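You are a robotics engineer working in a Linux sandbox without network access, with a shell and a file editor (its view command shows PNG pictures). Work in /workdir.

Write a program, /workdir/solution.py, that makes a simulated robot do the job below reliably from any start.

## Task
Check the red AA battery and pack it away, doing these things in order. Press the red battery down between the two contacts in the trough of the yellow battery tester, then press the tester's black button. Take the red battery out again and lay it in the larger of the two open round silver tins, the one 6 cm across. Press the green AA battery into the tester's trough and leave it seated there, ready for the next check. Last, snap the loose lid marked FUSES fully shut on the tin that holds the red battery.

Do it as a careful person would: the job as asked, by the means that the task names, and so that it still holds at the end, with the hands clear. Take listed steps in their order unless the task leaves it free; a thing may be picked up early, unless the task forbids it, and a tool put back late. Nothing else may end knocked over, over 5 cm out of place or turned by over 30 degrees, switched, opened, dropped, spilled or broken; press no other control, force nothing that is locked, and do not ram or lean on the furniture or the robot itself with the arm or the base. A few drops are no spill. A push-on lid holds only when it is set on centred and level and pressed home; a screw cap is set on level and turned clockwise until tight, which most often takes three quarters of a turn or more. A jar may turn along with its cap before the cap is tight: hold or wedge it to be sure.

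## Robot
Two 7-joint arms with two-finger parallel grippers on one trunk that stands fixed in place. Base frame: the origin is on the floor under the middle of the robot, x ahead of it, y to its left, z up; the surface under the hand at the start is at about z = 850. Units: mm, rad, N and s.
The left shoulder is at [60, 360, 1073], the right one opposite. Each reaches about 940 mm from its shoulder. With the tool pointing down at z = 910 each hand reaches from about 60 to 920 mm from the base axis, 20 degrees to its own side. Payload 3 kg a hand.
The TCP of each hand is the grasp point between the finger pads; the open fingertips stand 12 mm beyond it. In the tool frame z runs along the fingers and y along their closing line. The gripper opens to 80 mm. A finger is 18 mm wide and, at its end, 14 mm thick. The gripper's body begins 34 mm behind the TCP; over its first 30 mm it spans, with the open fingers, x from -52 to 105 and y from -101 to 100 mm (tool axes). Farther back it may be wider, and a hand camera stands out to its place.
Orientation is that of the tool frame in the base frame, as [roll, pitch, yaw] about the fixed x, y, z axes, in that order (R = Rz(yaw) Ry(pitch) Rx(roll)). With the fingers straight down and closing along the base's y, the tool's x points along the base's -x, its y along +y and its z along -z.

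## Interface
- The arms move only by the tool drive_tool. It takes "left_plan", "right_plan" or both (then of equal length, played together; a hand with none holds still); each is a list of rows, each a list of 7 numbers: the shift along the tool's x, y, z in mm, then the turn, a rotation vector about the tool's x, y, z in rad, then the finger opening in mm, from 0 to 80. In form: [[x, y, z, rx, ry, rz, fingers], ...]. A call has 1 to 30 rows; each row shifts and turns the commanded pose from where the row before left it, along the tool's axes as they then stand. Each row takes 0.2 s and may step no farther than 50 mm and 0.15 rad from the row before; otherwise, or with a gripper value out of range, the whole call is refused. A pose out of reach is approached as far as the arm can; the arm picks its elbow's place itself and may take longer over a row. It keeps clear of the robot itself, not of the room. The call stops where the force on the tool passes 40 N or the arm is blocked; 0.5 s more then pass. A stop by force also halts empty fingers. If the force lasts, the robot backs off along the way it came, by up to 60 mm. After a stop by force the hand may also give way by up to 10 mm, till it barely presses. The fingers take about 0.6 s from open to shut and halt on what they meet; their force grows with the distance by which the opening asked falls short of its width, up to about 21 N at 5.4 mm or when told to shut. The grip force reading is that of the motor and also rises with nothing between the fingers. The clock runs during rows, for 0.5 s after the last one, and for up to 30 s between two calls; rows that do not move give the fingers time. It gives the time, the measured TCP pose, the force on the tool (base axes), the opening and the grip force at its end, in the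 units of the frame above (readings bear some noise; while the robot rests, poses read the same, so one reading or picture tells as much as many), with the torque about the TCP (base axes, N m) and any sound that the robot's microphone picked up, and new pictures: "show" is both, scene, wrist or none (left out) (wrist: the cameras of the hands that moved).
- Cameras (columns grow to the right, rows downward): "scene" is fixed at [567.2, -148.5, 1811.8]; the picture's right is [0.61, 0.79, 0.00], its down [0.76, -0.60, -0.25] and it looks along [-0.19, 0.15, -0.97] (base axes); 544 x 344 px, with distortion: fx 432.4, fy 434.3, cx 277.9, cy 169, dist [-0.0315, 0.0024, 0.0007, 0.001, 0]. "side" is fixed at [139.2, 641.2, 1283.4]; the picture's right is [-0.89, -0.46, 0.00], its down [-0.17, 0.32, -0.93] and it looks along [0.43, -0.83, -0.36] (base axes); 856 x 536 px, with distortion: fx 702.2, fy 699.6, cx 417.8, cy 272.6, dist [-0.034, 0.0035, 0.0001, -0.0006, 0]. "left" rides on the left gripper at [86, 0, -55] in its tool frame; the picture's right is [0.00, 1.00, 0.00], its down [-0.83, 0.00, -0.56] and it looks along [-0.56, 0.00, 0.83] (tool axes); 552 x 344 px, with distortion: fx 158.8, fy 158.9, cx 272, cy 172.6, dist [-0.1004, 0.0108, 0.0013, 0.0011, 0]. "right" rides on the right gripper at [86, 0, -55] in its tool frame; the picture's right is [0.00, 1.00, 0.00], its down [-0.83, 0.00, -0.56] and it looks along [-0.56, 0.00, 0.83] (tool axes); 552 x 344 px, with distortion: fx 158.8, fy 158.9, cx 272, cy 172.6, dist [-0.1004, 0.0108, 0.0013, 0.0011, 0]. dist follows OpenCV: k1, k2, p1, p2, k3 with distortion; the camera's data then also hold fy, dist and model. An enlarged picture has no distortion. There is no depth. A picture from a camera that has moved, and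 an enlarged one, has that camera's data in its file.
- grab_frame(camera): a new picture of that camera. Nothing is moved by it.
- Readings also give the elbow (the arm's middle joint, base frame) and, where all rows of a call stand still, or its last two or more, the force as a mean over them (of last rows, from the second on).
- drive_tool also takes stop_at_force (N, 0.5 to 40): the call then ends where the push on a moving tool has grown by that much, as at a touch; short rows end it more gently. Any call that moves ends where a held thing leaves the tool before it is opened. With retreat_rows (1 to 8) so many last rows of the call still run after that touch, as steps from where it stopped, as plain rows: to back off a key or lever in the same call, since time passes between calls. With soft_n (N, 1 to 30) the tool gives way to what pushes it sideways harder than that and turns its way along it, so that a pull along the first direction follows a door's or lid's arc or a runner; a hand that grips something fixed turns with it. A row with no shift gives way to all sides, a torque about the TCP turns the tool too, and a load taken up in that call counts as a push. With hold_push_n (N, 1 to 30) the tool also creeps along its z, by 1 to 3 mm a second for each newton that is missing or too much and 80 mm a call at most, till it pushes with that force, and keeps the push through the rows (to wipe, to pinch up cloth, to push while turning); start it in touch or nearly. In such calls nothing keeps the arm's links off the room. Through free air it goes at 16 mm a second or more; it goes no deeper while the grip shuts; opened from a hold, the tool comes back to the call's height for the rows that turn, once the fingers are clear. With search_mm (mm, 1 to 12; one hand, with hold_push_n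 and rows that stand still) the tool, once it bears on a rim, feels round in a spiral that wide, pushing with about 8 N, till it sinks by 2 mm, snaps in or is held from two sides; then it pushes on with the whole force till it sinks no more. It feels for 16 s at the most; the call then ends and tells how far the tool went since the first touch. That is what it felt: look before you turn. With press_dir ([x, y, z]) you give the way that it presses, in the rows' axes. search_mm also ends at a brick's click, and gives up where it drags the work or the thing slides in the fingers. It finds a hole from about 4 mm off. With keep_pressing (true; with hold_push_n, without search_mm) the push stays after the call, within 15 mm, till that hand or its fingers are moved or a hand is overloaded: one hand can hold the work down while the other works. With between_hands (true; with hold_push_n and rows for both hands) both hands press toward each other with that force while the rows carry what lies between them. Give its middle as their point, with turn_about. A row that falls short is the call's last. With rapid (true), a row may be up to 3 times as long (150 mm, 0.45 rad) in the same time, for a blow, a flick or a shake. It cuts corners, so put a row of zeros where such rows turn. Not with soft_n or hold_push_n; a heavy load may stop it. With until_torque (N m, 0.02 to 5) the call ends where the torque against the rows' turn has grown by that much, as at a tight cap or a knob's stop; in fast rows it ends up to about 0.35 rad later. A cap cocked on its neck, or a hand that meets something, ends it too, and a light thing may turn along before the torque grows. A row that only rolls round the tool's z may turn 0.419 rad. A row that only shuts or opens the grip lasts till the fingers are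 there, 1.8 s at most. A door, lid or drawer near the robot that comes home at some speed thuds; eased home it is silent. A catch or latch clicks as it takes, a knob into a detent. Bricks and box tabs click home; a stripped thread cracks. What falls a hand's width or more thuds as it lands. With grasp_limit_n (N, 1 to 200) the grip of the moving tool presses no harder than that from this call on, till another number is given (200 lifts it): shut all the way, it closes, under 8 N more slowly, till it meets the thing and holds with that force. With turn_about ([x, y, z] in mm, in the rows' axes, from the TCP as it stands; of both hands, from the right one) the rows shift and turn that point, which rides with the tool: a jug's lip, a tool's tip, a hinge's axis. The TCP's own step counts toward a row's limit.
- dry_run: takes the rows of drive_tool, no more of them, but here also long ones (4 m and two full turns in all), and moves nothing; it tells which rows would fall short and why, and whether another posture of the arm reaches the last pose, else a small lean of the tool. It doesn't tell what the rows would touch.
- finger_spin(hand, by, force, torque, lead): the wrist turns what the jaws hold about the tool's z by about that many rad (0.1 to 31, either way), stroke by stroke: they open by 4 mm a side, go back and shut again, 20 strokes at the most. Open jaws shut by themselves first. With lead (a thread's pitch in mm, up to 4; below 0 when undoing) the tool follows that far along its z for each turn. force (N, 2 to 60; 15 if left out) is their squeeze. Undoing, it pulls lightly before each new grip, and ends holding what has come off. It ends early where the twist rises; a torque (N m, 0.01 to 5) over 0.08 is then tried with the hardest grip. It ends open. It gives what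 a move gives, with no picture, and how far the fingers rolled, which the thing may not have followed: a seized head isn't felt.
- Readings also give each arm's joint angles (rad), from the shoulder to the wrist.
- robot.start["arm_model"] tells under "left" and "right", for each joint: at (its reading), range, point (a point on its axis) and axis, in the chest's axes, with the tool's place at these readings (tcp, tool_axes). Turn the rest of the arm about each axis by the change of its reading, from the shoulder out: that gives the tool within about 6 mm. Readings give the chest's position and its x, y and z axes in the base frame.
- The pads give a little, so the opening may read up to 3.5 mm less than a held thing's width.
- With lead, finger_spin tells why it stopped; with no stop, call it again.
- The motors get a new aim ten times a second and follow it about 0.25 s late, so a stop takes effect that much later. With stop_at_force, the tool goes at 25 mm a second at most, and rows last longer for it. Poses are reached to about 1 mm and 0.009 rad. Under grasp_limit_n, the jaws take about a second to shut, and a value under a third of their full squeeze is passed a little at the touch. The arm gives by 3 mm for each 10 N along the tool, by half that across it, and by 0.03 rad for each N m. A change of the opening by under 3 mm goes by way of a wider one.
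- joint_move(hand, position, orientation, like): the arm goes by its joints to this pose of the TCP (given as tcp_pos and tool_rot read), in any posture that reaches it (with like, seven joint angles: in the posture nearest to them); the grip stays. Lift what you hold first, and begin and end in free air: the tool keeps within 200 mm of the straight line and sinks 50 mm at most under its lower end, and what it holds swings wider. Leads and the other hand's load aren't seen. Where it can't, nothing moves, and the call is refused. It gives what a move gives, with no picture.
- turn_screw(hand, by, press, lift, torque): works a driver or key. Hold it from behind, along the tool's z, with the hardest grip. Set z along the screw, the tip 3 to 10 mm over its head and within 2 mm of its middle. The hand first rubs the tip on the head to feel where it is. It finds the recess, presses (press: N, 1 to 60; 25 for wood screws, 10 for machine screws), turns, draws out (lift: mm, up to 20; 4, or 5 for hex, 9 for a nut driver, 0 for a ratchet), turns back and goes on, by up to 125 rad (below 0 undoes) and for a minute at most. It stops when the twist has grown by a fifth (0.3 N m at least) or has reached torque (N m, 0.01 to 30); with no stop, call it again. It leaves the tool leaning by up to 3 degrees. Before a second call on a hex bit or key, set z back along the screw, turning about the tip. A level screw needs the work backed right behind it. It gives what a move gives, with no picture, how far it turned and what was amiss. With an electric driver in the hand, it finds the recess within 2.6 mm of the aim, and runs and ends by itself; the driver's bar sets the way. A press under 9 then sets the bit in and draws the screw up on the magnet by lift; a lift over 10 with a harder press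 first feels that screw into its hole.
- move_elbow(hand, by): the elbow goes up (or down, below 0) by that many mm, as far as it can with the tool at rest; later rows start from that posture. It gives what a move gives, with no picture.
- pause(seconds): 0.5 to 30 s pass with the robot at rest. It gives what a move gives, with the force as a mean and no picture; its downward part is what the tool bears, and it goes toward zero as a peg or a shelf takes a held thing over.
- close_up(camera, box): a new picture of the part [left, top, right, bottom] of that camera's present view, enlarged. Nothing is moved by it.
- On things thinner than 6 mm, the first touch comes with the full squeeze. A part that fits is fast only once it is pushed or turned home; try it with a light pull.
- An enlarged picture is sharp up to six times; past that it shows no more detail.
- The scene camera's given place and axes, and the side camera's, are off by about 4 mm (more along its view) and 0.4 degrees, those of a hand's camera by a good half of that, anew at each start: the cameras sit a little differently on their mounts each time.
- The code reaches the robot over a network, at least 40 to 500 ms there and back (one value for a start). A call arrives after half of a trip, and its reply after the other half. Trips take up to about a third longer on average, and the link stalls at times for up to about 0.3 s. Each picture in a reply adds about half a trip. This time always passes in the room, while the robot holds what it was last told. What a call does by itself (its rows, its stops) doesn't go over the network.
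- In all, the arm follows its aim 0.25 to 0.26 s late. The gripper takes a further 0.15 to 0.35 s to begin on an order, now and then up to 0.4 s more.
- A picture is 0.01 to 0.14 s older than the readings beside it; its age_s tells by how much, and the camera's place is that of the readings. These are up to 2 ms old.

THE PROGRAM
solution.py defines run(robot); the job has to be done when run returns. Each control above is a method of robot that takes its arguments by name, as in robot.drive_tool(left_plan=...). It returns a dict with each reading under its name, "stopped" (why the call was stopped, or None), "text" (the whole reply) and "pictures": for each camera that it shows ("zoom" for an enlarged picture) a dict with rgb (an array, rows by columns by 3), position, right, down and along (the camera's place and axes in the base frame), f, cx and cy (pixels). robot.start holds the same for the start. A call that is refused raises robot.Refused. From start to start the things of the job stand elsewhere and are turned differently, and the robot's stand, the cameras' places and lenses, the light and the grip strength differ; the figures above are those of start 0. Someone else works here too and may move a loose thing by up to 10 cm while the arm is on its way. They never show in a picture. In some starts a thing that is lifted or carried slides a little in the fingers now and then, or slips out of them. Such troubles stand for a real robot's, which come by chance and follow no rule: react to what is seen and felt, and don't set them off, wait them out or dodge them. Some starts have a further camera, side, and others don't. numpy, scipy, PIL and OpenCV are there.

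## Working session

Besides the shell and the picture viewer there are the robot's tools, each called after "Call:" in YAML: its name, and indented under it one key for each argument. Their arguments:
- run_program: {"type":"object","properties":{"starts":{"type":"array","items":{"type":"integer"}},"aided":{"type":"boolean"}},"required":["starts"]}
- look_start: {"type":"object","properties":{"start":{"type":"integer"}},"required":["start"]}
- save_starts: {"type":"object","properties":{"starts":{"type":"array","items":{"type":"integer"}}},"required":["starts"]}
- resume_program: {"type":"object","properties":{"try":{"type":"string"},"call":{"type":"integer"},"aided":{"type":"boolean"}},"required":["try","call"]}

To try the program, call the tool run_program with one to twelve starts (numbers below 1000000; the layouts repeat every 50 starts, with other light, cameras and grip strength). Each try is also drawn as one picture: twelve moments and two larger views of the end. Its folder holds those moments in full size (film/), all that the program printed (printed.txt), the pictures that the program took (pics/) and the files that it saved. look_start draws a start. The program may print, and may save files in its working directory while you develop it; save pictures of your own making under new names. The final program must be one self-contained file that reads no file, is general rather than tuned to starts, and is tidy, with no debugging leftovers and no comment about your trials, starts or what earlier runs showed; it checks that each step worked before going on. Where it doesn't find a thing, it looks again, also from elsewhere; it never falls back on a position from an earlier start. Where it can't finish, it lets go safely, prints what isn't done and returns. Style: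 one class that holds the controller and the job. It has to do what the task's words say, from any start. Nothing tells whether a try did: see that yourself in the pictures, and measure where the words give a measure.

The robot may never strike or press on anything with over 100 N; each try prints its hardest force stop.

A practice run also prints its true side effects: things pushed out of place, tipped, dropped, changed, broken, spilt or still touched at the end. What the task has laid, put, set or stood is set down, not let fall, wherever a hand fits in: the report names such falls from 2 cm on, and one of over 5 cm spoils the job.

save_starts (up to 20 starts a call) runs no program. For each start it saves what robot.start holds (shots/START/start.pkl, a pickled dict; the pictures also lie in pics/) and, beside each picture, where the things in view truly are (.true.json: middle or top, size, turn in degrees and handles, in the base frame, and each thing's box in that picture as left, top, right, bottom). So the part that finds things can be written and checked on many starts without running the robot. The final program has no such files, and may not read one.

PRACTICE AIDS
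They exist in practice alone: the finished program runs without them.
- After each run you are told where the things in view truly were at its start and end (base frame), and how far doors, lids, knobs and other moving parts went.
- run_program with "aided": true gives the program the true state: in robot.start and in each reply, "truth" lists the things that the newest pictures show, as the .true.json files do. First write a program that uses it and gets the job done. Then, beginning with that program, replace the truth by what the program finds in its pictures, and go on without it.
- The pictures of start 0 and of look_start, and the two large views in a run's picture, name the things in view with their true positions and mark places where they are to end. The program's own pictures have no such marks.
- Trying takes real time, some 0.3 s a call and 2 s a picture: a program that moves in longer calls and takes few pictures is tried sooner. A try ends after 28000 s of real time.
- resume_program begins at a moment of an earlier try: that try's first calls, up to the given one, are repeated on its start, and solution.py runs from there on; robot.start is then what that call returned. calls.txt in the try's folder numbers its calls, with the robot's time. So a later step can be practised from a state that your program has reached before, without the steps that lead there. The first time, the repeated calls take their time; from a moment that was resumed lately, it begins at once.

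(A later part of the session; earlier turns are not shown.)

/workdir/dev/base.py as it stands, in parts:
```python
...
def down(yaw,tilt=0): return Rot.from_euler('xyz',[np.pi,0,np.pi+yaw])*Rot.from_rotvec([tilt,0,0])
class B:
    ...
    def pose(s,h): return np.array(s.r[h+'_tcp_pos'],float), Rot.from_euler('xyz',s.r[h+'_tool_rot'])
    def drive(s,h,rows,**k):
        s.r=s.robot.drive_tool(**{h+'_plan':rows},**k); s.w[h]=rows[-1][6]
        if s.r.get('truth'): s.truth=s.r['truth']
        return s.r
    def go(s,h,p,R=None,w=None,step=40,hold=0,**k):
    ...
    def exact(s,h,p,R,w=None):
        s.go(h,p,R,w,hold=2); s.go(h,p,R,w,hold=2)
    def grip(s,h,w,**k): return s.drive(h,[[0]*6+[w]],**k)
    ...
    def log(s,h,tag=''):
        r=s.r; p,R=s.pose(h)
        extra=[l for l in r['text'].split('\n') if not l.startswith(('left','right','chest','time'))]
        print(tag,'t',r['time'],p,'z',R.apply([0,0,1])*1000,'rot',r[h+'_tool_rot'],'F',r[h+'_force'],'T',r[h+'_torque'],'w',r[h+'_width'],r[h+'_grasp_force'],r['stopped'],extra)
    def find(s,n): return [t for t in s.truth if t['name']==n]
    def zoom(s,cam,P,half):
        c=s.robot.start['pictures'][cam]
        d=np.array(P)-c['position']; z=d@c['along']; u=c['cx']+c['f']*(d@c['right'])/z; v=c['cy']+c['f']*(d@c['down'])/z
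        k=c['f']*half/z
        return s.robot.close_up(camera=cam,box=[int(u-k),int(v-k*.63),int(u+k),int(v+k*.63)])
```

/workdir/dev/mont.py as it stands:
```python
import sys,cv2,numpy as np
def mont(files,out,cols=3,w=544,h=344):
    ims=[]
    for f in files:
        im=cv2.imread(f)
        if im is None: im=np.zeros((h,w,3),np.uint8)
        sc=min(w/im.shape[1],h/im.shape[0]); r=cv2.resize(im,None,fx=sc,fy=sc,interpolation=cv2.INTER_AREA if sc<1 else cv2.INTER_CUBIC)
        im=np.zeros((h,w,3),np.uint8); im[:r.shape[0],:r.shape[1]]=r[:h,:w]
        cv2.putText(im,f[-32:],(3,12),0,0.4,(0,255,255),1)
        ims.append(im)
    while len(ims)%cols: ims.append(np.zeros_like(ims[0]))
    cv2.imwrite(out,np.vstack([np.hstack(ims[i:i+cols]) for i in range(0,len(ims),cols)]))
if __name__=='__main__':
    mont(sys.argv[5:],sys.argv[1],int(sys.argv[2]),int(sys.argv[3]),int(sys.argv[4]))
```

Call:
run_program:
  starts: [0]
  aided: true

```text
start 0: the program ran to its end; ended at 79 s after 49 calls; force stops 0; side effects: cell is still touched; picture: runs/005_start0/film.png
truly, at the start (base frame, mm): aa battery middle [571.0, 222.0, 857.0], turned -86.0 degrees; cell tester trough top [611.0, 120.0, 862.0], turned -90.0 degrees; cell tester test button middle [665.0, 89.0, 876.0], slid to -0.0 (shut 0.0, open 5.0); fuse tin middle [524.0, -252.0, 862.0], turned 6.0 degrees; aa battery middle [511.0, 54.0, 857.0], turned 115.0 degrees; cell tester spring contact middle [611.0, 150.0, 869.0], slid to -0.0 (shut 0.0, open 1.0); cell tester middle [644.0, 120.0, 862.0], turned -90.0 degrees; cell tester plunger contact middle [611.0, 88.0, 869.0], slid to 0.0 (shut 0.0, open 7.0); fuse tin lid middle [590.0, -160.0, 856.0], turned -90.0 degrees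; kitchen scale tare button middle [764.0, 45.0, 869.0], slid to -0.0 (shut 0.0, open 2.0); pick-up magnet middle [740.0, -30.0, 872.0], turned -90.0 degrees; kitchen scale middle [850.0, 100.0, 859.0], turned -90.0 degrees; aa battery middle [737.0, 400.0, 857.0], turned -82.0 degrees; silver disc tin middle [837.0, -378.0, 871.0], turned -90.0 degrees; steel parts dish middle [925.0, 285.0, 871.0], turned -90.0 degrees; glass bowl middle [799.0, -584.0, 890.0], turned -90.0 degrees
truly, at the end (base frame, mm): aa battery middle [611.0, 122.0, 888.0], turned -90.0 degrees; cell tester trough top [611.0, 120.0, 862.0], turned -90.0 degrees; cell tester test button middle [665.0, 89.0, 876.0], slid to -0.0 (shut 0.0, open 5.0); fuse tin middle [524.0, -252.0, 862.0], turned 6.0 degrees; aa battery middle [511.0, 54.0, 857.0], turned 115.0 degrees; cell tester spring contact middle [612.0, 150.0, 869.0], slid to -0.0 (shut 0.0, open 1.0); cell tester plunger contact middle [611.0, 88.0, 869.0], slid to 0.0 (shut 0.0, open 7.0); cell tester middle [644.0, 120.0, 862.0], turned -90.0 degrees; kitchen scale tare button middle [764.0, 45.0, 869.0], slid to -0.0 (shut 0.0, open 2.0); pick-up magnet middle [740.0, -30.0, 872.0], turned -90.0 degrees; kitchen scale middle [850.0, 100.0, 859.0], turned -90.0 degrees; fuse tin lid middle [590.0, -160.0, 856.0], turned -90.0 degrees; aa battery middle [737.0, 400.0, 857.0], turned -82.0 degrees; steel parts dish middle [925.0, 285.0, 871.0], turned -90.0 degrees; silver disc tin middle [837.0, -378.0, 871.0], turned -90.0 degrees; eraser middle [985.0, 45.0, 856.0], turned -82.0 degrees
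truly, parts that move: cell tester test button slides from 0 (shut) to 5 (open) mm: -0 at the start, -0 to 5 on the way, -0 at the end; cell tester spring contact slides from 0 (shut) to 1 (open) mm: -0 at the start, -0 to 0.2 on the way, -0 at the end; cell tester plunger contact slides from 0 (shut) to 7 (open) mm: 0 at the start, 0 to 5.2 on the way, 0 at the end; kitchen scale tare button slides from 0 (shut) to 2 (open) mm: -0 at the start, -0 to -0 on the way, -0 at the end
.0], 115.0, 0)], [611.0, 120.0, 862.0], [('test button', 5.0), ('plunger contact', 5.2), ('spring contact', 0.2)])
button t 45.5 [664.4  89.3 886.7] z [   -1.59     2.   -1000.  ] rot [-3.14, -0.002, 1.571] F [-2.6, 0.7, 6.2] T [0.02, 0.03, 0.01] w 0.1 15.6 None []
([([611.0, 123.0, 869.0], -90.0, 13), ([511.0, 54.0, 857.0], 115.0, 0)], [611.0, 120.0, 862.0], [('test button', 5.0), ('plunger contact', 5.2), ('spring contact', 0.2)])
off t 47.3 [664.9  89.  905.3] z [  -5.59    2.   -999.98] rot [-3.136, -0.002, 1.571] F [0.0, 0.7, -1.2] T [0.0, 0.01, 0.0] w 0.1 15.8 None []
([([611.0, 122.0, 869.0], -90.0, 13), ([511.0, 54.0, 857.0], 115.0, 0)], [611.0, 120.0, 862.0], [('test button', -0.0), ('plunger contact', 0.0), ('spring contact', -0.0)])
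touch t 55.9 [607.4 120.6 880.9] z [ 274.99    4.45 -961.44] rot [2.863, -0.004, 1.573] F [0.9, -0.2, 0.5] T [-0.01, 0.03, 0.0] w 22.0 0.0 stopped in row 14 (left hand): the force on the tool changed by as much as was asked; the commanded pose now lies on the row's line, as far along as the tool got ["stopped in row 14 (left hand): the force on the tool changed by as much as was asked; the commanded pose now lies on the row's line, as far along as the tool got"]
([([612.0, 122.0, 869.0], -90.0, 13), ([511.0, 54.0, 857.0], 115.0, 0)], [611.0, 120.0, 862.0], [('test button', -0.0), ('spring contact', -0.0), ('plunger contact', 0.0)])
tipdepth 0.14873368039545015
grip t 57.6 [607.7 120.7 881.2] z [ 280.75    9.26 -959.74] rot [2.857, -0.009, 1.573] F [0.6, 0.3, 0.8] T [0.02, 0.02, 0.0] w 13.7 7.1 None []
([([611.0, 122.0, 869.0], -90.0, 13), ([511.0, 54.0, 857.0], 115.0, 0)], [611.0, 120.0, 862.0], [('test button', -0.0), ('spring contact', -0.0), ('plunger contact', 0.0)])
lift t 60.2 [607.6 120.5 900.6] z [ 280.77   -3.22 -959.77] rot [2.857, 0.004, 1.573] F [0.5, 0.1, -0.2] T [0.0, 0.02, -0.03] w 13.7 7.1 None []
([([611.0, 122.0, 888.0], -90.0, 13), ([511.0, 54.0, 857.0], 115.0, 0)], [611.0, 120.0, 862.0], [('test button', -0.0), ('spring contact', -0.0), ('plunger contact', 0.0)])
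wait t 67.0 [607.5 120.4 900.5] z [ 280.77   -3.22 -959.77] rot [2.857, 0.004, 1.573] F [-0.5, -0.2, -0.4] T [-0.02, -0.03, -0.02] w 13.7 7.5 None []
wait t 72.7 [607.5 120.5 900.5] z [ 280.77   -3.22 -959.77] rot [2.857, 0.004, 1.573] F [-0.4, 1.0, -0.5] T [0.01, 0.01, -0.02] w 13.7 6.9 None []
wait t 78.5 [607.5 120.5 900.5] z [ 280.77   -3.22 -959.77] rot [2.857, 0.004, 1.573] F [0.0, 0.0, 0.3] T [-0.02, -0.01, 0.0] w 13.7 6.9 None []
```

```bash
cd /workdir; sed -e 's/stopped in row \([0-9]*\).*/STOP\1/' -e 's/(\[511.0, 54.0, 857.0\], 115.0, 0)//' runs/005_start0/printed.txt | cut -c1-170 | head -42; python3 dev/mont.py dev/m1.png 3 650 410 $(ls runs/005_start0/pics/*zoom.png)
```

```text
([([571.0, 222.0, 857.0], -86.0, 0), ], [611.0, 120.0, 862.0], [('test button', -0.0), ('spring contact', -0.0), ('plunger contact', 0.0)])
down t 6.8 [571.9 222.7 866.1] z [   1.8    -2.88 -999.99] rot [3.14, 0.003, 1.642] F [0.3, 0.8, 0.0] T [0.02, 0.02, 0.02] w 29.8 0.0 None []
grip t 8.3 [571.8 222.7 865.9] z [  -4.72    1.67 -999.99] rot [-3.137, -0.002, 1.642] F [0.1, -0.4, 0.2] T [0.0, -0.02, 0.02] w 13.1 21.1 None []
up t 9.9 [571.2 222.  907.2] z [    0.62    -2.96 -1000.  ] rot [-3.142, 0.003, 1.642] F [0.2, 0.0, -0.7] T [-0.02, 0.0, -0.04] w 13.1 21.0 None []
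([([571.0, 221.0, 899.0], -86.0, 2), ], [611.0, 120.0, 862.0], [('test button', -0.0), ('spring contact', -0.0), ('plunger contact', 0.0)])
over t 13.7 [608.1 120.8 903.3] z [ 285.56   -0.13 -958.36] rot [2.852, -0.001, 1.567] F [-0.9, -0.1, -1.0] T [0.03, 0.01, 0.02] w 13.1 21.1 None []
over t 16.4 [607.8 120.5 890. ] z [ 284.61   -3.21 -958.64] rot [2.853, 0.004, 1.573] F [-0.3, 0.5, 0.1] T [0.01, -0.02, 0.01] w 13.1 20.4 None []
touch t 19.3 [607.7 119.8 881. ] z [ 284.61   -3.21 -958.64] rot [2.853, 0.004, 1.573] F [-0.3, -0.4, -0.3] T [0.0, 0.03, 0.0] w 13.1 21.5 STOP10
([([610.0, 119.0, 873.0], -90.0, 18), ], [611.0, 120.0, 862.0], [('test button', -0.0), ('spring contact', -0.0), ('plunger contact', 0.0)])
tipdepth 0.13750471999430483
open t 21.7 [607.8 119.8 881. ] z [ 276.92    2.53 -960.89] rot [2.861, -0.002, 1.573] F [0.9, -0.9, -0.4] T [0.01, -0.02, -0.01] w 21.4 0.0 None []
([([612.0, 119.0, 869.0], -90.0, 13), ], [611.0, 120.0, 862.0], [('test button', -0.0), ('spring contact', -0.0), ('plunger contact', 0.0)])
([([612.0, 119.0, 869.0], -90.0, 13), ], [611.0, 120.0, 862.0], [('test button', -0.0), ('spring contact', -0.0), ('plunger contact', 0.0)])
press t 28.8 [611.3 119.5 888.3] z [    1.6     2.  -1000. ] rot [3.14, -0.002, 1.569] F [-0.2, 0.0, 0.1] T [-0.01, 0.0, -0.04] w 0.1 15.7 STOP16
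([([612.0, 119.0, 869.0], -90.0, 12), ], [611.0, 120.0, 862.0], [('test button', -0.0), ('spring contact', -0.0), ('plunger contact', 0.0)])
button t 35.3 [664.7  89.4 891.1] z [  -3.59    2.   -999.99] rot [-3.138, -0.002, 1.571] F [-0.1, -0.3, 0.7] T [-0.02, 0.02, -0.02] w 0.1 16.0 None []
([([612.0, 120.0, 869.0], -90.0, 13), ], [611.0, 120.0, 862.0], [('test button', 0.8), ('plunger contact', 2.1), ('spring contact', -0.0)])
button t 36.8 [663.8  89.5 889.8] z [  -3.59    2.   -999.99] rot [-3.138, -0.002, 1.571] F [-0.8, -0.5, 1.4] T [0.01, 0.0, 0.03] w 0.1 15.6 None ['heard: click']
([([611.0, 122.0, 869.0], -90.0, 13), ], [611.0, 120.0, 862.0], [('test button', 1.7), ('plunger contact', 4.6), ('spring contact', -0.0)])
button t 38.2 [663.9  89.4 889.2] z [  -3.59    2.   -999.99] rot [-3.138, -0.002, 1.571] F [-0.9, -0.4, 3.1] T [-0.01, -0.02, -0.01] w 0.1 15.1 None ['heard: click']
([([611.0, 123.0, 869.0], -90.0, 13), ], [611.0, 120.0, 862.0], [('test button', 2.4), ('plunger contact', 5.2), ('spring contact', 0.2)])
button t 39.7 [664.1  89.6 888.8] z [  -3.59    2.   -999.99] rot [-3.138, -0.002, 1.571] F [-1.1, 0.1, 3.0] T [0.01, 0.01, -0.04] w 0.1 15.7 None []
([([611.0, 123.0, 869.0], -90.0, 13), ], [611.0, 120.0, 862.0], [('test button', 3.1), ('plunger contact', 5.2), ('spring contact', 0.2)])
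button t 41.1 [664.3  89.4 887.9] z [  -3.59    2.   -999.99] rot [-3.138, -0.002, 1.571] F [-1.3, -0.7, 2.3] T [-0.01, 0.06, 0.0] w 0.1 15.6 None []
([([611.0, 123.0, 869.0], -90.0, 13), ], [611.0, 120.0, 862.0], [('test button', 3.8), ('plunger contact', 5.2), ('spring contact', 0.2)])
button t 42.6 [664.2  89.3 886.8] z [  -3.59    2.   -999.99] rot [-3.138, -0.002, 1.571] F [-0.9, -0.7, 2.7] T [-0.01, 0.01, -0.01] w 0.1 15.8 None []
([([611.0, 123.0, 869.0], -90.0, 13), ], [611.0, 120.0, 862.0], [('test button', 4.9), ('plunger contact', 5.2), ('spring contact', 0.2)])
button t 44.0 [664.3  89.3 886.7] z [  -3.59    2.   -999.99] rot [-3.138, -0.002, 1.571] F [-2.1, 0.7, 4.0] T [-0.04, -0.01, 0.01] w 0.1 15.4 None []
([([611.0, 123.0, 869.0], -90.0, 13), ], [611.0, 120.0, 862.0], [('test button', 5.0), ('plunger contact', 5.2), ('spring contact', 0.2)])
button t 45.5 [664.4  89.3 886.7] z [   -1.59     2.   -1000.  ] rot [-3.14, -0.002, 1.571] F [-2.6, 0.7, 6.2] T [0.02, 0.03, 0.01] w 0.1 15.6 None []
([([611.0, 123.0, 869.0], -90.0, 13), ], [611.0, 120.0, 862.0], [('test button', 5.0), ('plunger contact', 5.2), ('spring contact', 0.2)])
off t 47.3 [664.9  89.  905.3] z [  -5.59    2.   -999.98] rot [-3.136, -0.002, 1.571] F [0.0, 0.7, -1.2] T [0.0, 0.01, 0.0] w 0.1 15.8 None []
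([([611.0, 122.0, 869.0], -90.0, 13), ], [611.0, 120.0, 862.0], [('test button', -0.0), ('plunger contact', 0.0), ('spring contact', -0.0)])
touch t 55.9 [607.4 120.6 880.9] z [ 274.99    4.45 -961.44] rot [2.863, -0.004, 1.573] F [0.9, -0.2, 0.5] T [-0.01, 0.03, 0.0] w 22.0 0.0 STOP14
([([612.0, 122.0, 869.0], -90.0, 13), ], [611.0, 120.0, 862.0], [('test button', -0.0), ('spring contact', -0.0), ('plunger contact', 0.0)])
tipdepth 0.14873368039545015
grip t 57.6 [607.7 120.7 881.2] z [ 280.75    9.26 -959.74] rot [2.857, -0.009, 1.573] F [0.6, 0.3, 0.8] T [0.02, 0.02, 0.0] w 13.7 7.1 None []
([([611.0, 122.0, 869.0], -90.0, 13), ], [611.0, 120.0, 862.0], [('test button', -0.0), ('spring contact', -0.0), ('plunger contact', 0.0)])
lift t 60.2 [607.6 120.5 900.6] z [ 280.77   -3.22 -959.77] rot [2.857, 0.004, 1.573] F [0.5, 0.1, -0.2] T [0.0, 0.02, -0.03] w 13.7 7.1 None []
([([611.0, 122.0, 888.0], -90.0, 13), ], [611.0, 120.0, 862.0], [('test button', -0.0), ('spring contact', -0.0), ('plunger contact', 0.0)])
wait t 67.0 [607.5 120.4 900.5] z [ 280.77   -3.22 -959.77] rot [2.857, 0.004, 1.573] F [-0.5, -0.2, -0.4] T [-0.02, -0.03, -0.02] w 13.7 7.5 None []
wait t 72.7 [607.5 120.5 900.5] z [ 280.77   -3.22 -959.77] rot [2.857, 0.004, 1.573] F [-0.4, 1.0, -0.5] T [0.01, 0.01, -0.02] w 13.7 6.9 None []
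```

View /workdir/dev/m1.png

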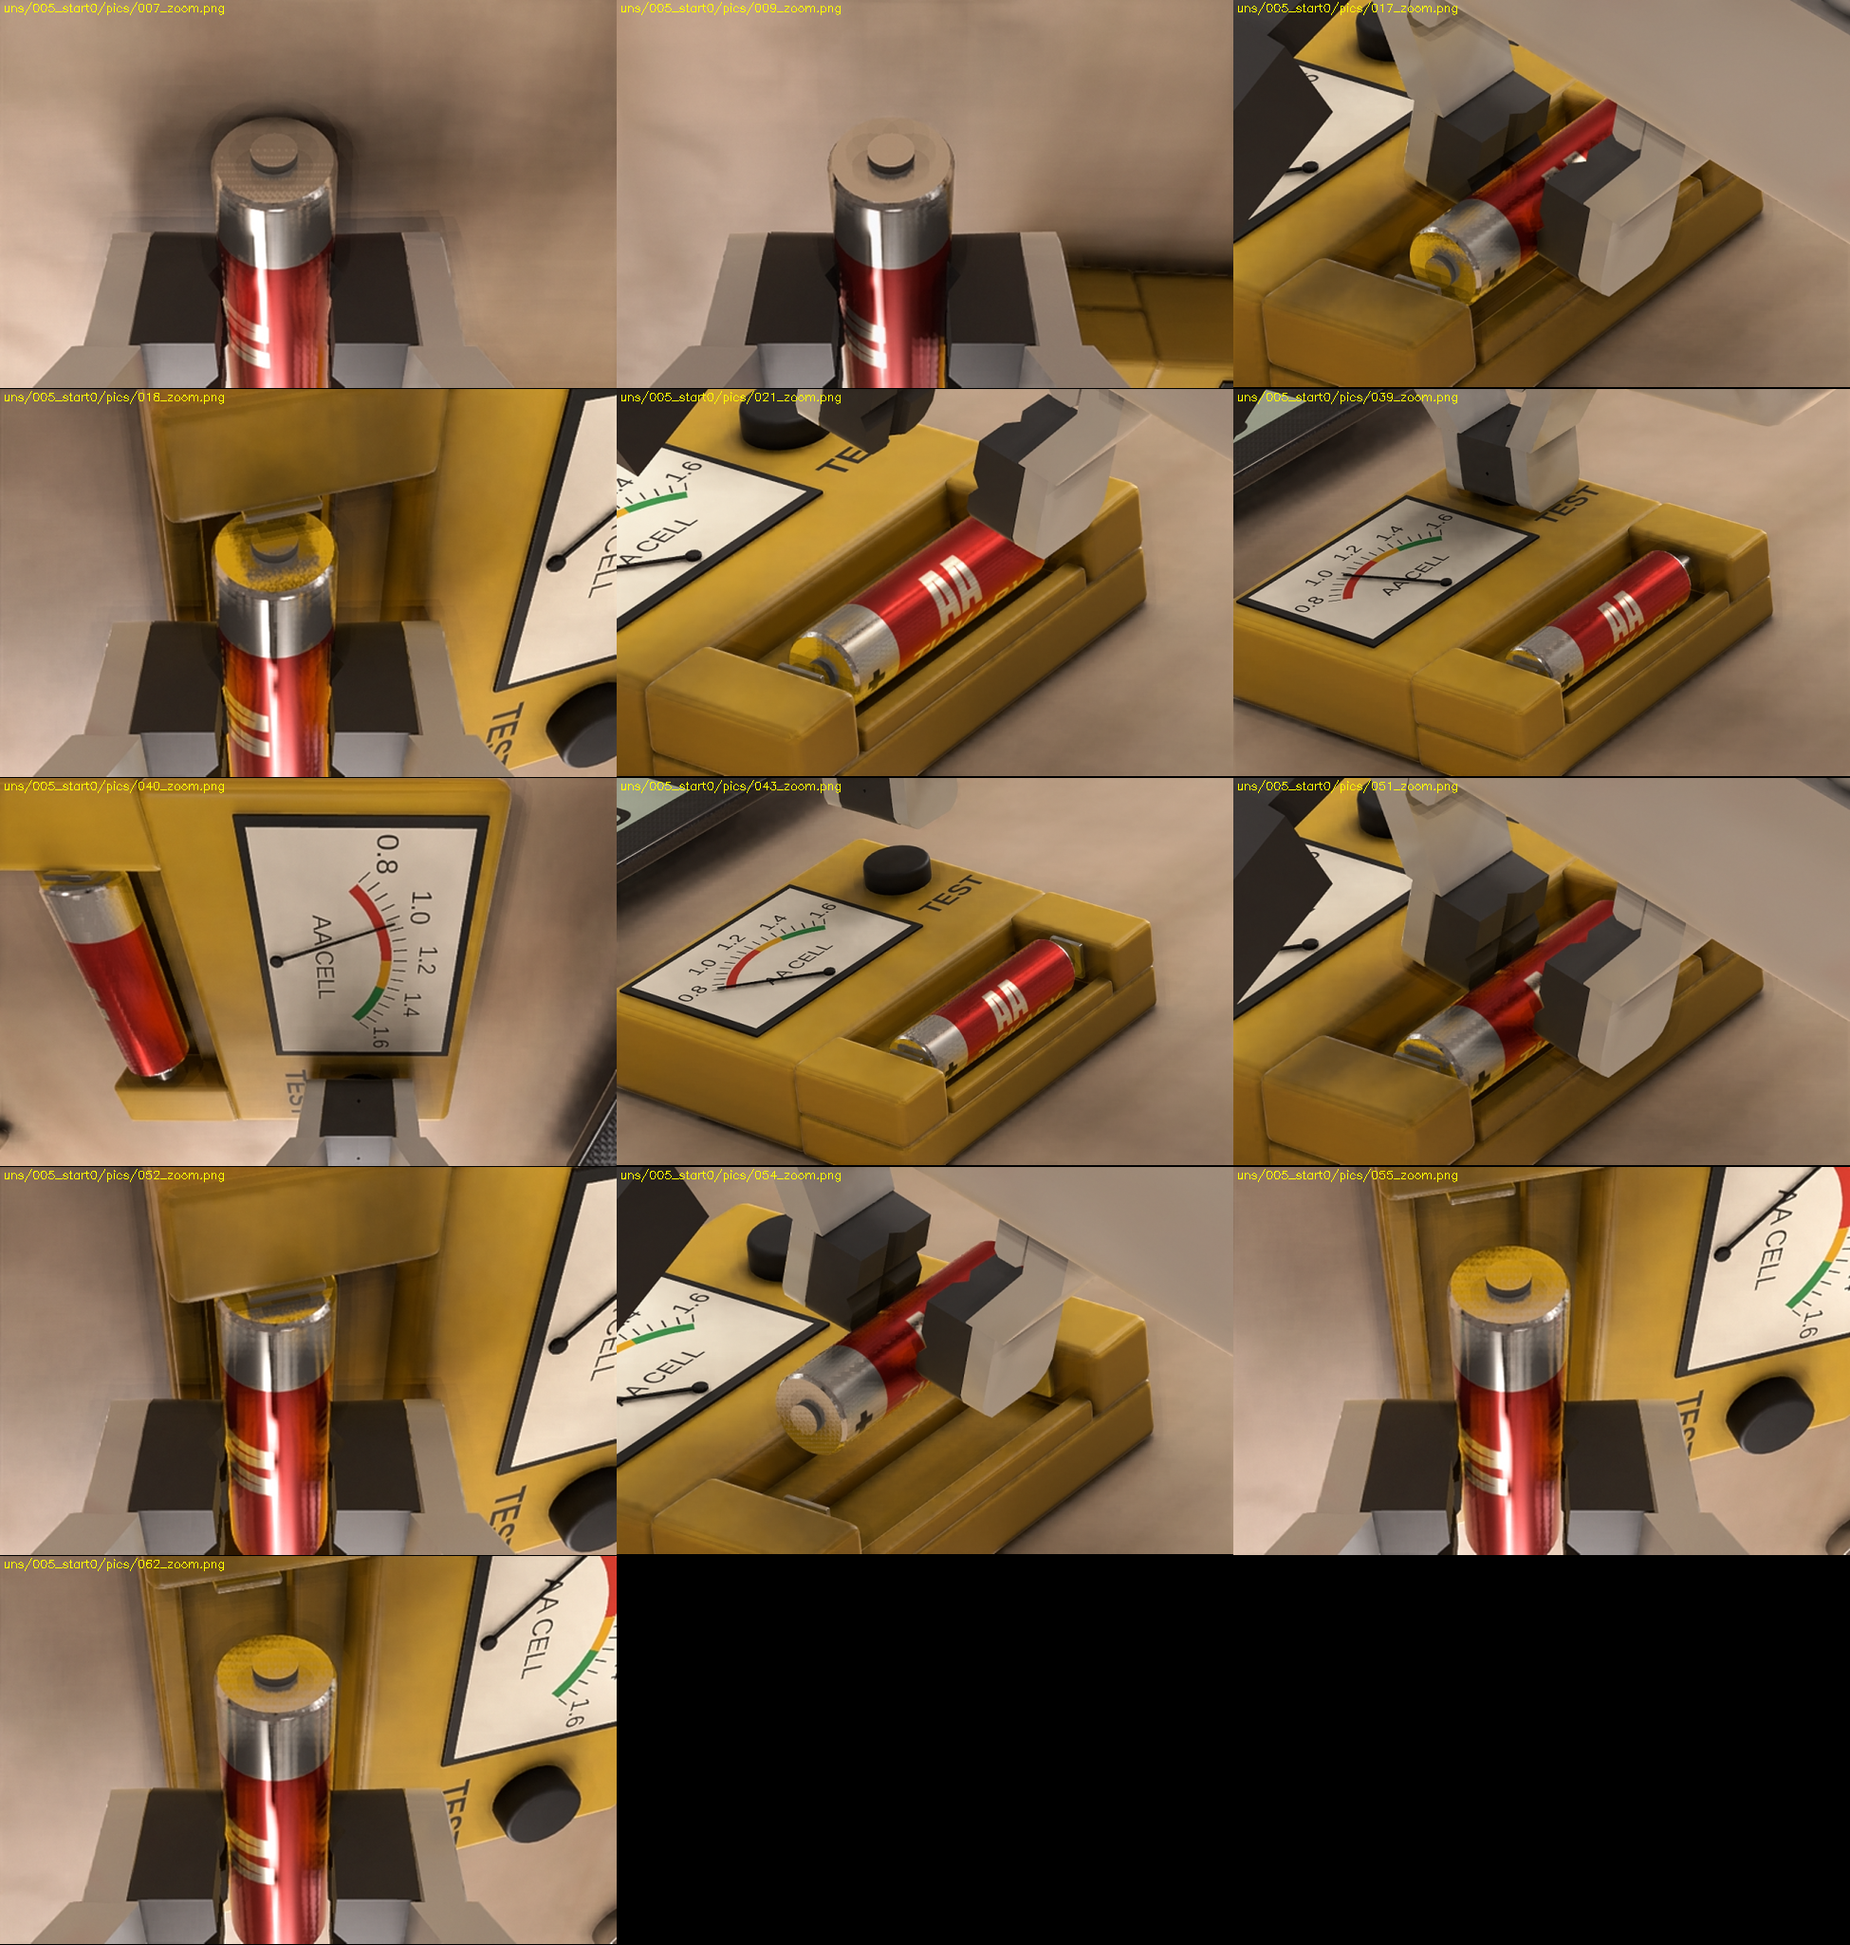

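```bash
cd /workdir; cat dev/base.py > solution.py; cat >> solution.py <<'E'
def lean(R,th): return Rot.from_rotvec([0,-th,0])*R
def bats(b): return [(t['centre'],t['yaw'],t['tilt']) for t in b.find('aa battery')][:2]
def tins(b): return [(t['name'],t['centre'],t['tilt'],t['foot_top_z']) for t in b.truth if 'fuse' in t['name']]
def run(robot):
    b=B(robot); h='left'
    tr=np.array(b.find('cell tester trough')[0]['top'])
    bt=b.find('aa battery')[0]; c=np.array(bt['centre'])
    R=down(np.radians(bt['yaw']+180-10))
    b.go(h,c+[0,0,150],down(0),40)
    b.go(h,c+[0,0,50],R,40,show='wrist'); bt=b.find('aa battery')[0]; print(bats(b))
    b.exact(h,c+[0,0,25],R,30)
    b.go(h,[c[0],c[1],857.25+12.2-3],R,30); b.log(h,'down')
    b.grip(h,0); b.log(h,'grip')
    b.go(h,c+[0,0,50],down(0),0,show='wrist'); b.log(h,'up'); print(bats(b))
    th=np.radians(16.4)
    R=lean(down(-np.pi/2),th); z=R.apply([0,0,1])
    C=tr+[-0.5,0,7.25]
    b.exact(h,C-z*9.2+[0,0,25],R); b.log(h,'over')
    b.go(h,C-z*9.2+[0,0,-2],R,step=2,stop_at_force=3,show='wrist'); b.log(h,'touch'); print(bats(b))
    b.grip(h,21); b.go(h,b.pose(h)[0]-z*30,R)
    R0=down(-np.pi/2)
    bu=np.array(b.find('cell tester test button')[0]['handles'][0])
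    b.exact(h,bu+[0,0,18],R0,0)
    b.go(h,bu+[0,0,4],R0,0,step=1,stop_at_force=7,show='wrist'); b.log(h,'button'); print(bats(b))
    robot.close_up(camera='left',box=[170,100,330,250])
    b.go(h,bu+[0,0,30],R0,0); b.go(h,[550,300,1050],down(0),80)
    h='right'
    R=lean(down(np.pi/2),th)
    b.go(h,C-z*60,R,22,show='wrist'); b.log(h,'over')
    b.exact(h,C-z*22,R,22)
    b.go(h,C-z*8,R,step=1,stop_at_force=2); b.log(h,'touch')
    print('tipdepth',(b.pose(h)[0]+z*12.2-C)@z)
    b.grip(h,0,grasp_limit_n=200); b.log(h,'grip')
    b.go(h,b.pose(h)[0]+[0,0,25],R,step=5,show='wrist'); b.log(h,'lift'); print(bats(b),tins(b))
    tin=np.array(b.find('fuse tin')[0]['centre']); R=down(0.3)
    b.go(h,tin+[0,0,45],R,show='wrist'); print(bats(b),tins(b))
    tin=np.array(b.find('fuse tin')[0]['centre'])
    b.exact(h,tin+[0,0,38],R); robot.close_up(camera='right',box=[200,150,350,260])
    b.go(h,tin+[0,0,5],R,step=2,stop_at_force=3,show='wrist'); b.log(h,'in tin'); print(bats(b),tins(b))
    robot.close_up(camera='right',box=[200,150,350,260]); b.zoom('side',tin,70)
    b.grip(h,20); b.go(h,tin+[0,0,60],R,show='wrist'); print(bats(b),tins(b))
    robot.close_up(camera='right',box=[200,100,350,230])
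    lid=np.array(b.find('fuse tin lid')[0]['centre']); R=down(0)
    b.go(h,lid+[0,0,60],R,80,show='wrist'); lid=np.array(b.find('fuse tin lid')[0]['centre'])
    b.exact(h,lid+[0,0,30],R); b.go(h,[lid[0],lid[1],865],R); b.grip(h,0); b.log(h,'lid')
    b.go(h,lid+[0,0,50],R,show='wrist'); print(tins(b)); robot.close_up(camera='right',box=[200,150,350,260])
    tin=np.array(b.find('fuse tin')[0]['centre'])
    b.go(h,tin+[0,0,45],R,show='wrist'); tin=np.array(b.find('fuse tin')[0]['centre']); robot.close_up(camera='right',box=[200,150,350,260])
    b.exact(h,tin+[0,0,31],R); b.log(h,'above'); robot.close_up(camera='right',box=[200,150,350,260])
    for i in range(22):
        b.drive(h,[[0,0,1,0,0,0,0],[0]*7,[0]*7],show='wrist' if i%5==4 else 'none'); b.log(h,'push')
        if i%5==4: print(tins(b)); b.zoom('side',tin,70)
    b.grip(h,80); b.go(h,tin+[0,0,60],R,show='wrist'); print(tins(b)); b.zoom('side',tin,70); robot.close_up(camera='right',box=[200,100,350,230])
E
```

```text
(no output)
```

Call:
run_program:
  starts: [0]
  aided: true

```text
start 0: the program ran to its end; ended at 115 s after 76 calls; force stops 0; side effects: none; picture: runs/006_start0/film.png
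truly, at the start (base frame, mm): aa battery middle [571.0, 222.0, 857.0], turned -86.0 degrees; cell tester trough top [611.0, 120.0, 862.0], turned -90.0 degrees; cell tester test button middle [665.0, 89.0, 876.0], slid to -0.0 (shut 0.0, open 5.0); fuse tin middle [524.0, -252.0, 862.0], turned 6.0 degrees; aa battery middle [511.0, 54.0, 857.0], turned 115.0 degrees; cell tester spring contact middle [611.0, 150.0, 869.0], slid to -0.0 (shut 0.0, open 1.0); cell tester middle [644.0, 120.0, 862.0], turned -90.0 degrees; cell tester plunger contact middle [611.0, 88.0, 869.0], slid to 0.0 (shut 0.0, open 7.0); fuse tin lid middle [590.0, -160.0, 856.0], turned -90.0 degrees; kitchen scale tare button middle [764.0, 45.0, 869.0], slid to -0.0 (shut 0.0, open 2.0); pick-up magnet middle [740.0, -30.0, 872.0], turned -90.0 degrees; kitchen scale middle [850.0, 100.0, 859.0], turned -90.0 degrees; aa battery middle [737.0, 400.0, 857.0], turned -82.0 degrees; silver disc tin middle [837.0, -378.0, 871.0], turned -90.0 degrees; steel parts dish middle [925.0, 285.0, 871.0], turned -90.0 degrees; glass bowl middle [799.0, -584.0, 890.0], turned -90.0 degrees
truly, at the end (base frame, mm): aa battery middle [528.0, -249.0, 861.0], turned 18.0 degrees; cell tester trough top [608.0, 120.0, 862.0], turned -90.0 degrees; cell tester test button middle [662.0, 88.0, 876.0], slid to -0.0 (shut 0.0, open 5.0); fuse tin middle [527.0, -249.0, 862.0], turned 8.0 degrees; aa battery middle [511.0, 54.0, 857.0], turned 115.0 degrees; fuse tin lid middle [527.0, -250.0, 875.0], turned -90.0 degrees; cell tester spring contact middle [609.0, 149.0, 869.0], slid to -0.0 (shut 0.0, open 1.0); cell tester middle [641.0, 119.0, 862.0], turned -90.0 degrees; cell tester plunger contact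 middle [608.0, 88.0, 869.0], slid to 0.0 (shut 0.0, open 7.0); aa battery middle [737.0, 400.0, 857.0], turned -82.0 degrees; pick-up magnet middle [740.0, -30.0, 872.0], turned -90.0 degrees; silver disc tin middle [837.0, -378.0, 871.0], turned -90.0 degrees; kitchen scale tare button middle [764.0, 45.0, 869.0], slid to -0.0 (shut 0.0, open 2.0); screw tin lid middle [880.0, 425.0, 867.0], turned -90.0 degrees; screw tin middle [880.0, 425.0, 861.0], turned -90.0 degrees; kitchen scale middle [850.0, 100.0, 859.0], turned -90.0 degrees
truly, parts that move: cell tester test button slides from 0 (shut) to 5 (open) mm: -0 at the start, -0 to 5 on the way, -0 at the end; cell tester spring contact slides from 0 (shut) to 1 (open) mm: -0 at the start, -0 to 0.2 on the way, -0 at the end; cell tester plunger contact slides from 0 (shut) to 7 (open) mm: 0 at the start, 0 to 5.2 on the way, 0 at the end; kitchen scale tare button slides from 0 (shut) to 2 (open) mm: -0 at the start, -0 to -0 on the way, -0 at the end
 F [-0.3, 1.0, 8.4] T [0.14, -0.01, 0.04] w 62.6 21.2 None []
push t 92.7 [ 525.6 -252.3  887. ] z [  -0.01    7.59 -999.97] rot [3.134, 0.0, -3.14] F [1.5, 0.3, 6.2] T [0.12, 0.03, -0.02] w 62.7 21.0 None []
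[('fuse tin', [525.0, -250.0, 862.0], 0, [850.0, 874.0]), ('fuse tin lid', [526.0, -252.0, 879.0], 2, [871.0, 886.0])]
push t 94.7 [ 525.9 -252.5  885.8] z [  -0.01    7.59 -999.97] rot [3.134, 0.0, -3.14] F [1.8, 0.2, 5.9] T [0.1, 0.0, -0.06] w 62.7 21.6 None []
push t 96.1 [ 525.9 -252.3  885.9] z [   2.      8.59 -999.96] rot [3.133, 0.002, 3.142] F [-0.2, -1.8, 9.4] T [0.19, 0.02, 0.0] w 62.7 20.9 None []
push t 97.5 [ 525.8 -252.1  885.7] z [   3.99   10.59 -999.94] rot [3.131, 0.004, -3.141] F [0.3, -0.5, 10.5] T [0.28, -0.02, -0.01] w 62.7 20.7 None []
push t 98.8 [ 525.8 -252.1  885.7] z [   3.99   12.59 -999.91] rot [3.129, 0.004, -3.141] F [-1.3, -1.3, 13.5] T [0.3, 0.0, 0.03] w 62.7 21.1 None []
push t 100.2 [ 525.9 -251.9  885.6] z [   3.96   13.6  -999.9 ] rot [3.128, 0.004, -3.139] F [-0.3, -2.9, 15.4] T [0.32, -0.01, -0.02] w 62.7 21.3 None []
[('fuse tin', [525.0, -250.0, 862.0], 1, [850.0, 875.0]), ('fuse tin lid', [526.0, -252.0, 878.0], 4, [869.0, 887.0])]
push t 102.2 [ 526.2 -251.6  885.4] z [   4.96   15.6  -999.87] rot [3.126, 0.005, -3.139] F [-0.8, -1.8, 17.5] T [0.4, 0.06, 0.02] w 62.7 20.5 None []
push t 103.5 [ 526.5 -251.2  885.4] z [   6.97   17.6  -999.82] rot [3.124, 0.007, -3.14] F [-1.3, -0.1, 19.4] T [0.46, 0.0, 0.06] w 62.8 20.6 None []
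push t 104.9 [ 526.7 -251.   885.3] z [   6.93   18.62 -999.8 ] rot [3.123, 0.007, -3.138] F [-1.6, -1.2, 21.7] T [0.52, 0.02, 0.02] w 62.8 21.1 None []
push t 106.3 [ 527.  -250.8  885.2] z [   8.92   22.62 -999.7 ] rot [3.119, 0.009, -3.138] F [-1.8, -2.5, 24.5] T [0.64, 0.02, 0.05] w 62.7 20.6 None []
push t 107.7 [ 527.1 -250.7  884.7] z [   8.91   24.62 -999.66] rot [3.117, 0.009, -3.138] F [-1.9, 0.2, 26.7] T [0.67, 0.08, 0.02] w 62.8 21.0 None []
[('fuse tin', [527.0, -249.0, 862.0], 1, [849.0, 875.0]), ('fuse tin lid', [527.0, -251.0, 878.0], 5, [868.0, 887.0])]
push t 109.6 [ 527.3 -250.7  884.7] z [   9.91   24.63 -999.65] rot [3.117, 0.01, -3.138] F [-1.7, 0.3, 25.6] T [0.7, 0.07, 0.06] w 62.8 20.9 None []
push t 111.0 [ 527.6 -250.6  884.6] z [   9.9    27.62 -999.57] rot [3.114, 0.01, -3.138] F [-2.9, -0.7, 29.1] T [0.75, 0.08, 0.07] w 62.8 20.6 None []
[('fuse tin', [527.0, -249.0, 862.0], 0, [850.0, 874.0]), ('fuse tin lid', [527.0, -250.0, 875.0], 9, [863.0, 886.0])]
```

```bash
cd /workdir; d=$(ls -d runs/* | tail -1); sed -e 's/stopped in row \([0-9]*\).*/STOP\1/' -e 's/(\[511.0, 54.0, 857.0\], 115.0, 0)//' -e 's/rot \[[^]]*\]//' $d/printed.txt | cut -c1-200; python3 dev/mont.py dev/m1.png 4 480 310 $(ls $d/pics/*zoom.png)
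```

```text
[([571.0, 222.0, 857.0], -86.0, 0), ]
down t 8.3 [570.6 221.5 866.6] z [  -6.56    0.69 -999.98]  F [0.6, 0.1, 0.5] T [0.0, -0.02, 0.01] w 29.9 0.0 None []
grip t 9.9 [570.4 221.2 866.8] z [  -3.17    4.35 -999.99]  F [-0.3, -1.3, -0.4] T [0.03, -0.03, 0.04] w 13.1 21.4 None []
up t 12.9 [571.4 222.6 908.1] z [   3.99    2.61 -999.99]  F [-0.4, -0.3, 0.1] T [0.01, -0.02, -0.01] w 13.1 21.1 None []
[([574.0, 223.0, 899.0], 180.0, 2), ]
over t 18.0 [608.1 119.8 903.9] z [ 283.65    1.41 -958.93]  F [0.6, 0.1, 0.4] T [-0.03, 0.03, -0.02] w 13.1 21.0 None []
touch t 21.5 [607.3 120.8 881. ] z [ 283.64   -0.51 -958.93]  F [-0.3, 0.1, 1.0] T [0.01, 0.0, 0.04] w 13.1 20.8 STOP13
[([610.0, 118.0, 872.0], 90.0, 18), ]
button t 30.9 [661.2  87.8 886.8] z [    1.59     0.   -1000.  ]  F [-0.9, -0.7, 5.7] T [0.05, 0.02, -0.01] w 0.0 15.5 None ['heard: click, click']
[([608.0, 122.0, 869.0], 90.0, 13), ]
over t 38.8 [594.  120.4 927.5] z [ 277.89   -4.3  -960.6 ]  F [-0.2, -0.8, 0.1] T [0.01, 0.01, 0.01] w 22.2 0.0 None []
touch t 44.8 [607.1 120.6 881.7] z [ 277.88   -2.53 -960.61]  F [0.9, 0.4, -0.4] T [0.01, -0.02, 0.0] w 22.1 0.1 STOP11
tipdepth -0.7034199362895114
grip t 46.1 [606.5 119.8 881.4] z [ 277.89   -1.98 -960.61]  F [0.0, -0.1, 0.6] T [0.01, 0.0, -0.02] w 13.2 21.0 None []
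lift t 47.9 [605.5 119.7 905.7] z [ 281.73    2.82 -959.49]  F [1.6, 0.6, -0.8] T [-0.02, 0.01, -0.01] w 13.2 21.1 None []
[([609.0, 122.0, 893.0], 90.0, 17), ] [('fuse tin', [524.0, -252.0, 862.0], 0, [850.0, 874.0]), ('fuse tin lid', [590.0, -160.0, 856.0], 0, [850.0, 861.0])]
[([526.0, -252.0, 894.0], 17.0, 33), ] [('fuse tin', [524.0, -252.0, 862.0], 0, [850.0, 874.0]), ('fuse tin lid', [590.0, -160.0, 856.0], 0, [850.0, 861.0])]
in tin t 58.1 [ 523.8 -250.7  874. ] z [   -0.47     1.52 -1000.  ]  F [0.2, 0.0, 1.0] T [-0.02, 0.02, 0.0] w 13.2 21.0 STOP16
[([526.0, -250.0, 861.0], 17.0, 34), ] [('fuse tin', [525.0, -251.0, 862.0], 0, [850.0, 874.0]), ('fuse tin lid', [590.0, -160.0, 856.0], 0, [850.0, 861.0])]
[([526.0, -252.0, 861.0], 17.0, 49), ] [('fuse tin', [525.0, -251.0, 862.0], 0, [850.0, 874.0]), ('fuse tin lid', [590.0, -160.0, 856.0], 0, [850.0, 861.0])]
lid t 69.8 [ 589.6 -160.2  865.1] z [   -2.     -1.6 -1000. ]  F [-0.6, 0.2, 0.2] T [-0.01, -0.02, 0.0] w 62.6 20.7 None []
[('fuse tin', [525.0, -251.0, 862.0], 0, [850.0, 874.0]), ('fuse tin lid', [590.0, -160.0, 896.0], 0, [891.0, 902.0])]
above t 77.0 [ 524.6 -251.4  893. ] z [  -2.01    3.59 -999.99]  F [-1.2, -1.2, -0.8] T [0.0, -0.06, 0.03] w 62.6 21.4 None []
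push t 79.0 [ 524.8 -251.4  892.1] z [  -2.01    3.59 -999.99]  F [0.6, -0.2, -0.3] T [0.0, 0.02, 0.0] w 62.6 21.0 None []
push t 80.4 [ 525.2 -251.6  891.7] z [  -2.01    3.59 -999.99]  F [-0.2, 0.4, -0.8] T [0.05, 0.03, 0.01] w 62.6 20.8 None []
push t 81.7 [ 525.4 -251.4  890.7] z [  -2.01    3.59 -999.99]  F [0.4, 0.0, 0.2] T [-0.03, 0.02, 0.02] w 62.6 21.4 None []
push t 83.9 [ 524.6 -252.4  889.4] z [  -2.01    3.59 -999.99]  F [-0.2, 0.0, -0.3] T [-0.02, -0.01, 0.01] w 62.6 20.9 None []
push t 85.2 [ 524.7 -252.1  888.9] z [  -2.01    3.59 -999.99]  F [0.3, -0.1, 0.8] T [0.02, 0.01, -0.01] w 62.6 21.2 None []
[('fuse tin', [525.0, -251.0, 862.0], 0, [850.0, 874.0]), ('fuse tin lid', [525.0, -252.0, 880.0], 0, [874.0, 885.0])]
push t 87.2 [ 524.8 -252.1  888.8] z [  -2.01    3.59 -999.99]  F [-0.3, -0.2, 3.7] T [0.05, 0.04, 0.0] w 62.6 20.9 None []
push t 88.6 [ 525.1 -251.9  888.7] z [  -0.01    5.59 -999.98]  F [-1.0, -1.0, 4.9] T [0.06, -0.02, -0.01] w 62.6 20.6 None []
push t 90.0 [ 525.6 -252.   888.1] z [   1.99    7.6  -999.97]  F [-0.4, -0.8, 5.8] T [0.14, -0.02, 0.01] w 62.4 21.5 None []
push t 91.3 [ 525.6 -252.1  887.3] z [  -0.01    7.59 -999.97]  F [-0.3, 1.0, 8.4] T [0.14, -0.01, 0.04] w 62.6 21.2 None []
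push t 92.7 [ 525.6 -252.3  887. ] z [  -0.01    7.59 -999.97]  F [1.5, 0.3, 6.2] T [0.12, 0.03, -0.02] w 62.7 21.0 None []
[('fuse tin', [525.0, -250.0, 862.0], 0, [850.0, 874.0]), ('fuse tin lid', [526.0, -252.0, 879.0], 2, [871.0, 886.0])]
push t 94.7 [ 525.9 -252.5  885.8] z [  -0.01    7.59 -999.97]  F [1.8, 0.2, 5.9] T [0.1, 0.0, -0.06] w 62.7 21.6 None []
push t 96.1 [ 525.9 -252.3  885.9] z [   2.      8.59 -999.96]  F [-0.2, -1.8, 9.4] T [0.19, 0.02, 0.0] w 62.7 20.9 None []
push t 97.5 [ 525.8 -252.1  885.7] z [   3.99   10.59 -999.94]  F [0.3, -0.5, 10.5] T [0.28, -0.02, -0.01] w 62.7 20.7 None []
push t 98.8 [ 525.8 -252.1  885.7] z [   3.99   12.59 -999.91]  F [-1.3, -1.3, 13.5] T [0.3, 0.0, 0.03] w 62.7 21.1 None []
push t 100.2 [ 525.9 -251.9  885.6] z [   3.96   13.6  -999.9 ]  F [-0.3, -2.9, 15.4] T [0.32, -0.01, -0.02] w 62.7 21.3 None []
[('fuse tin', [525.0, -250.0, 862.0], 1, [850.0, 875.0]), ('fuse tin lid', [526.0, -252.0, 878.0], 4, [869.0, 887.0])]
push t 102.2 [ 526.2 -251.6  885.4] z [   4.96   15.6  -999.87]  F [-0.8, -1.8, 17.5] T [0.4, 0.06, 0.02] w 62.7 20.5 None []
push t 103.5 [ 526.5 -251.2  885.4] z [   6.97   17.6  -999.82]  F [-1.3, -0.1, 19.4] T [0.46, 0.0, 0.06] w 62.8 20.6 None []
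push t 104.9 [ 526.7 -251.   885.3] z [   6.93   18.62 -999.8 ]  F [-1.6, -1.2, 21.7] T [0.52, 0.02, 0.02] w 62.8 21.1 None []
push t 106.3 [ 527.  -250.8  885.2] z [   8.92   22.62 -999.7 ]  F [-1.8, -2.5, 24.5] T [0.64, 0.02, 0.05] w 62.7 20.6 None []
push t 107.7 [ 527.1 -250.7  884.7] z [   8.91   24.62 -999.66]  F [-1.9, 0.2, 26.7] T [0.67, 0.08, 0.02] w 62.8 21.0 None []
[('fuse tin', [527.0, -249.0, 862.0], 1, [849.0, 875.0]), ('fuse tin lid', [527.0, -251.0, 878.0], 5, [868.0, 887.0])]
push t 109.6 [ 527.3 -250.7  884.7] z [   9.91   24.63 -999.65]  F [-1.7, 0.3, 25.6] T [0.7, 0.07, 0.06] w 62.8 20.9 None []
push t 111.0 [ 527.6 -250.6  884.6] z [   9.9    27.62 -999.57]  F [-2.9, -0.7, 29.1] T [0.75, 0.08, 0.07] w 62.8 20.6 None []
[('fuse tin', [527.0, -249.0, 862.0], 0, [850.0, 874.0]), ('fuse tin lid', [527.0, -250.0, 875.0], 9, [863.0, 886.0])]
```

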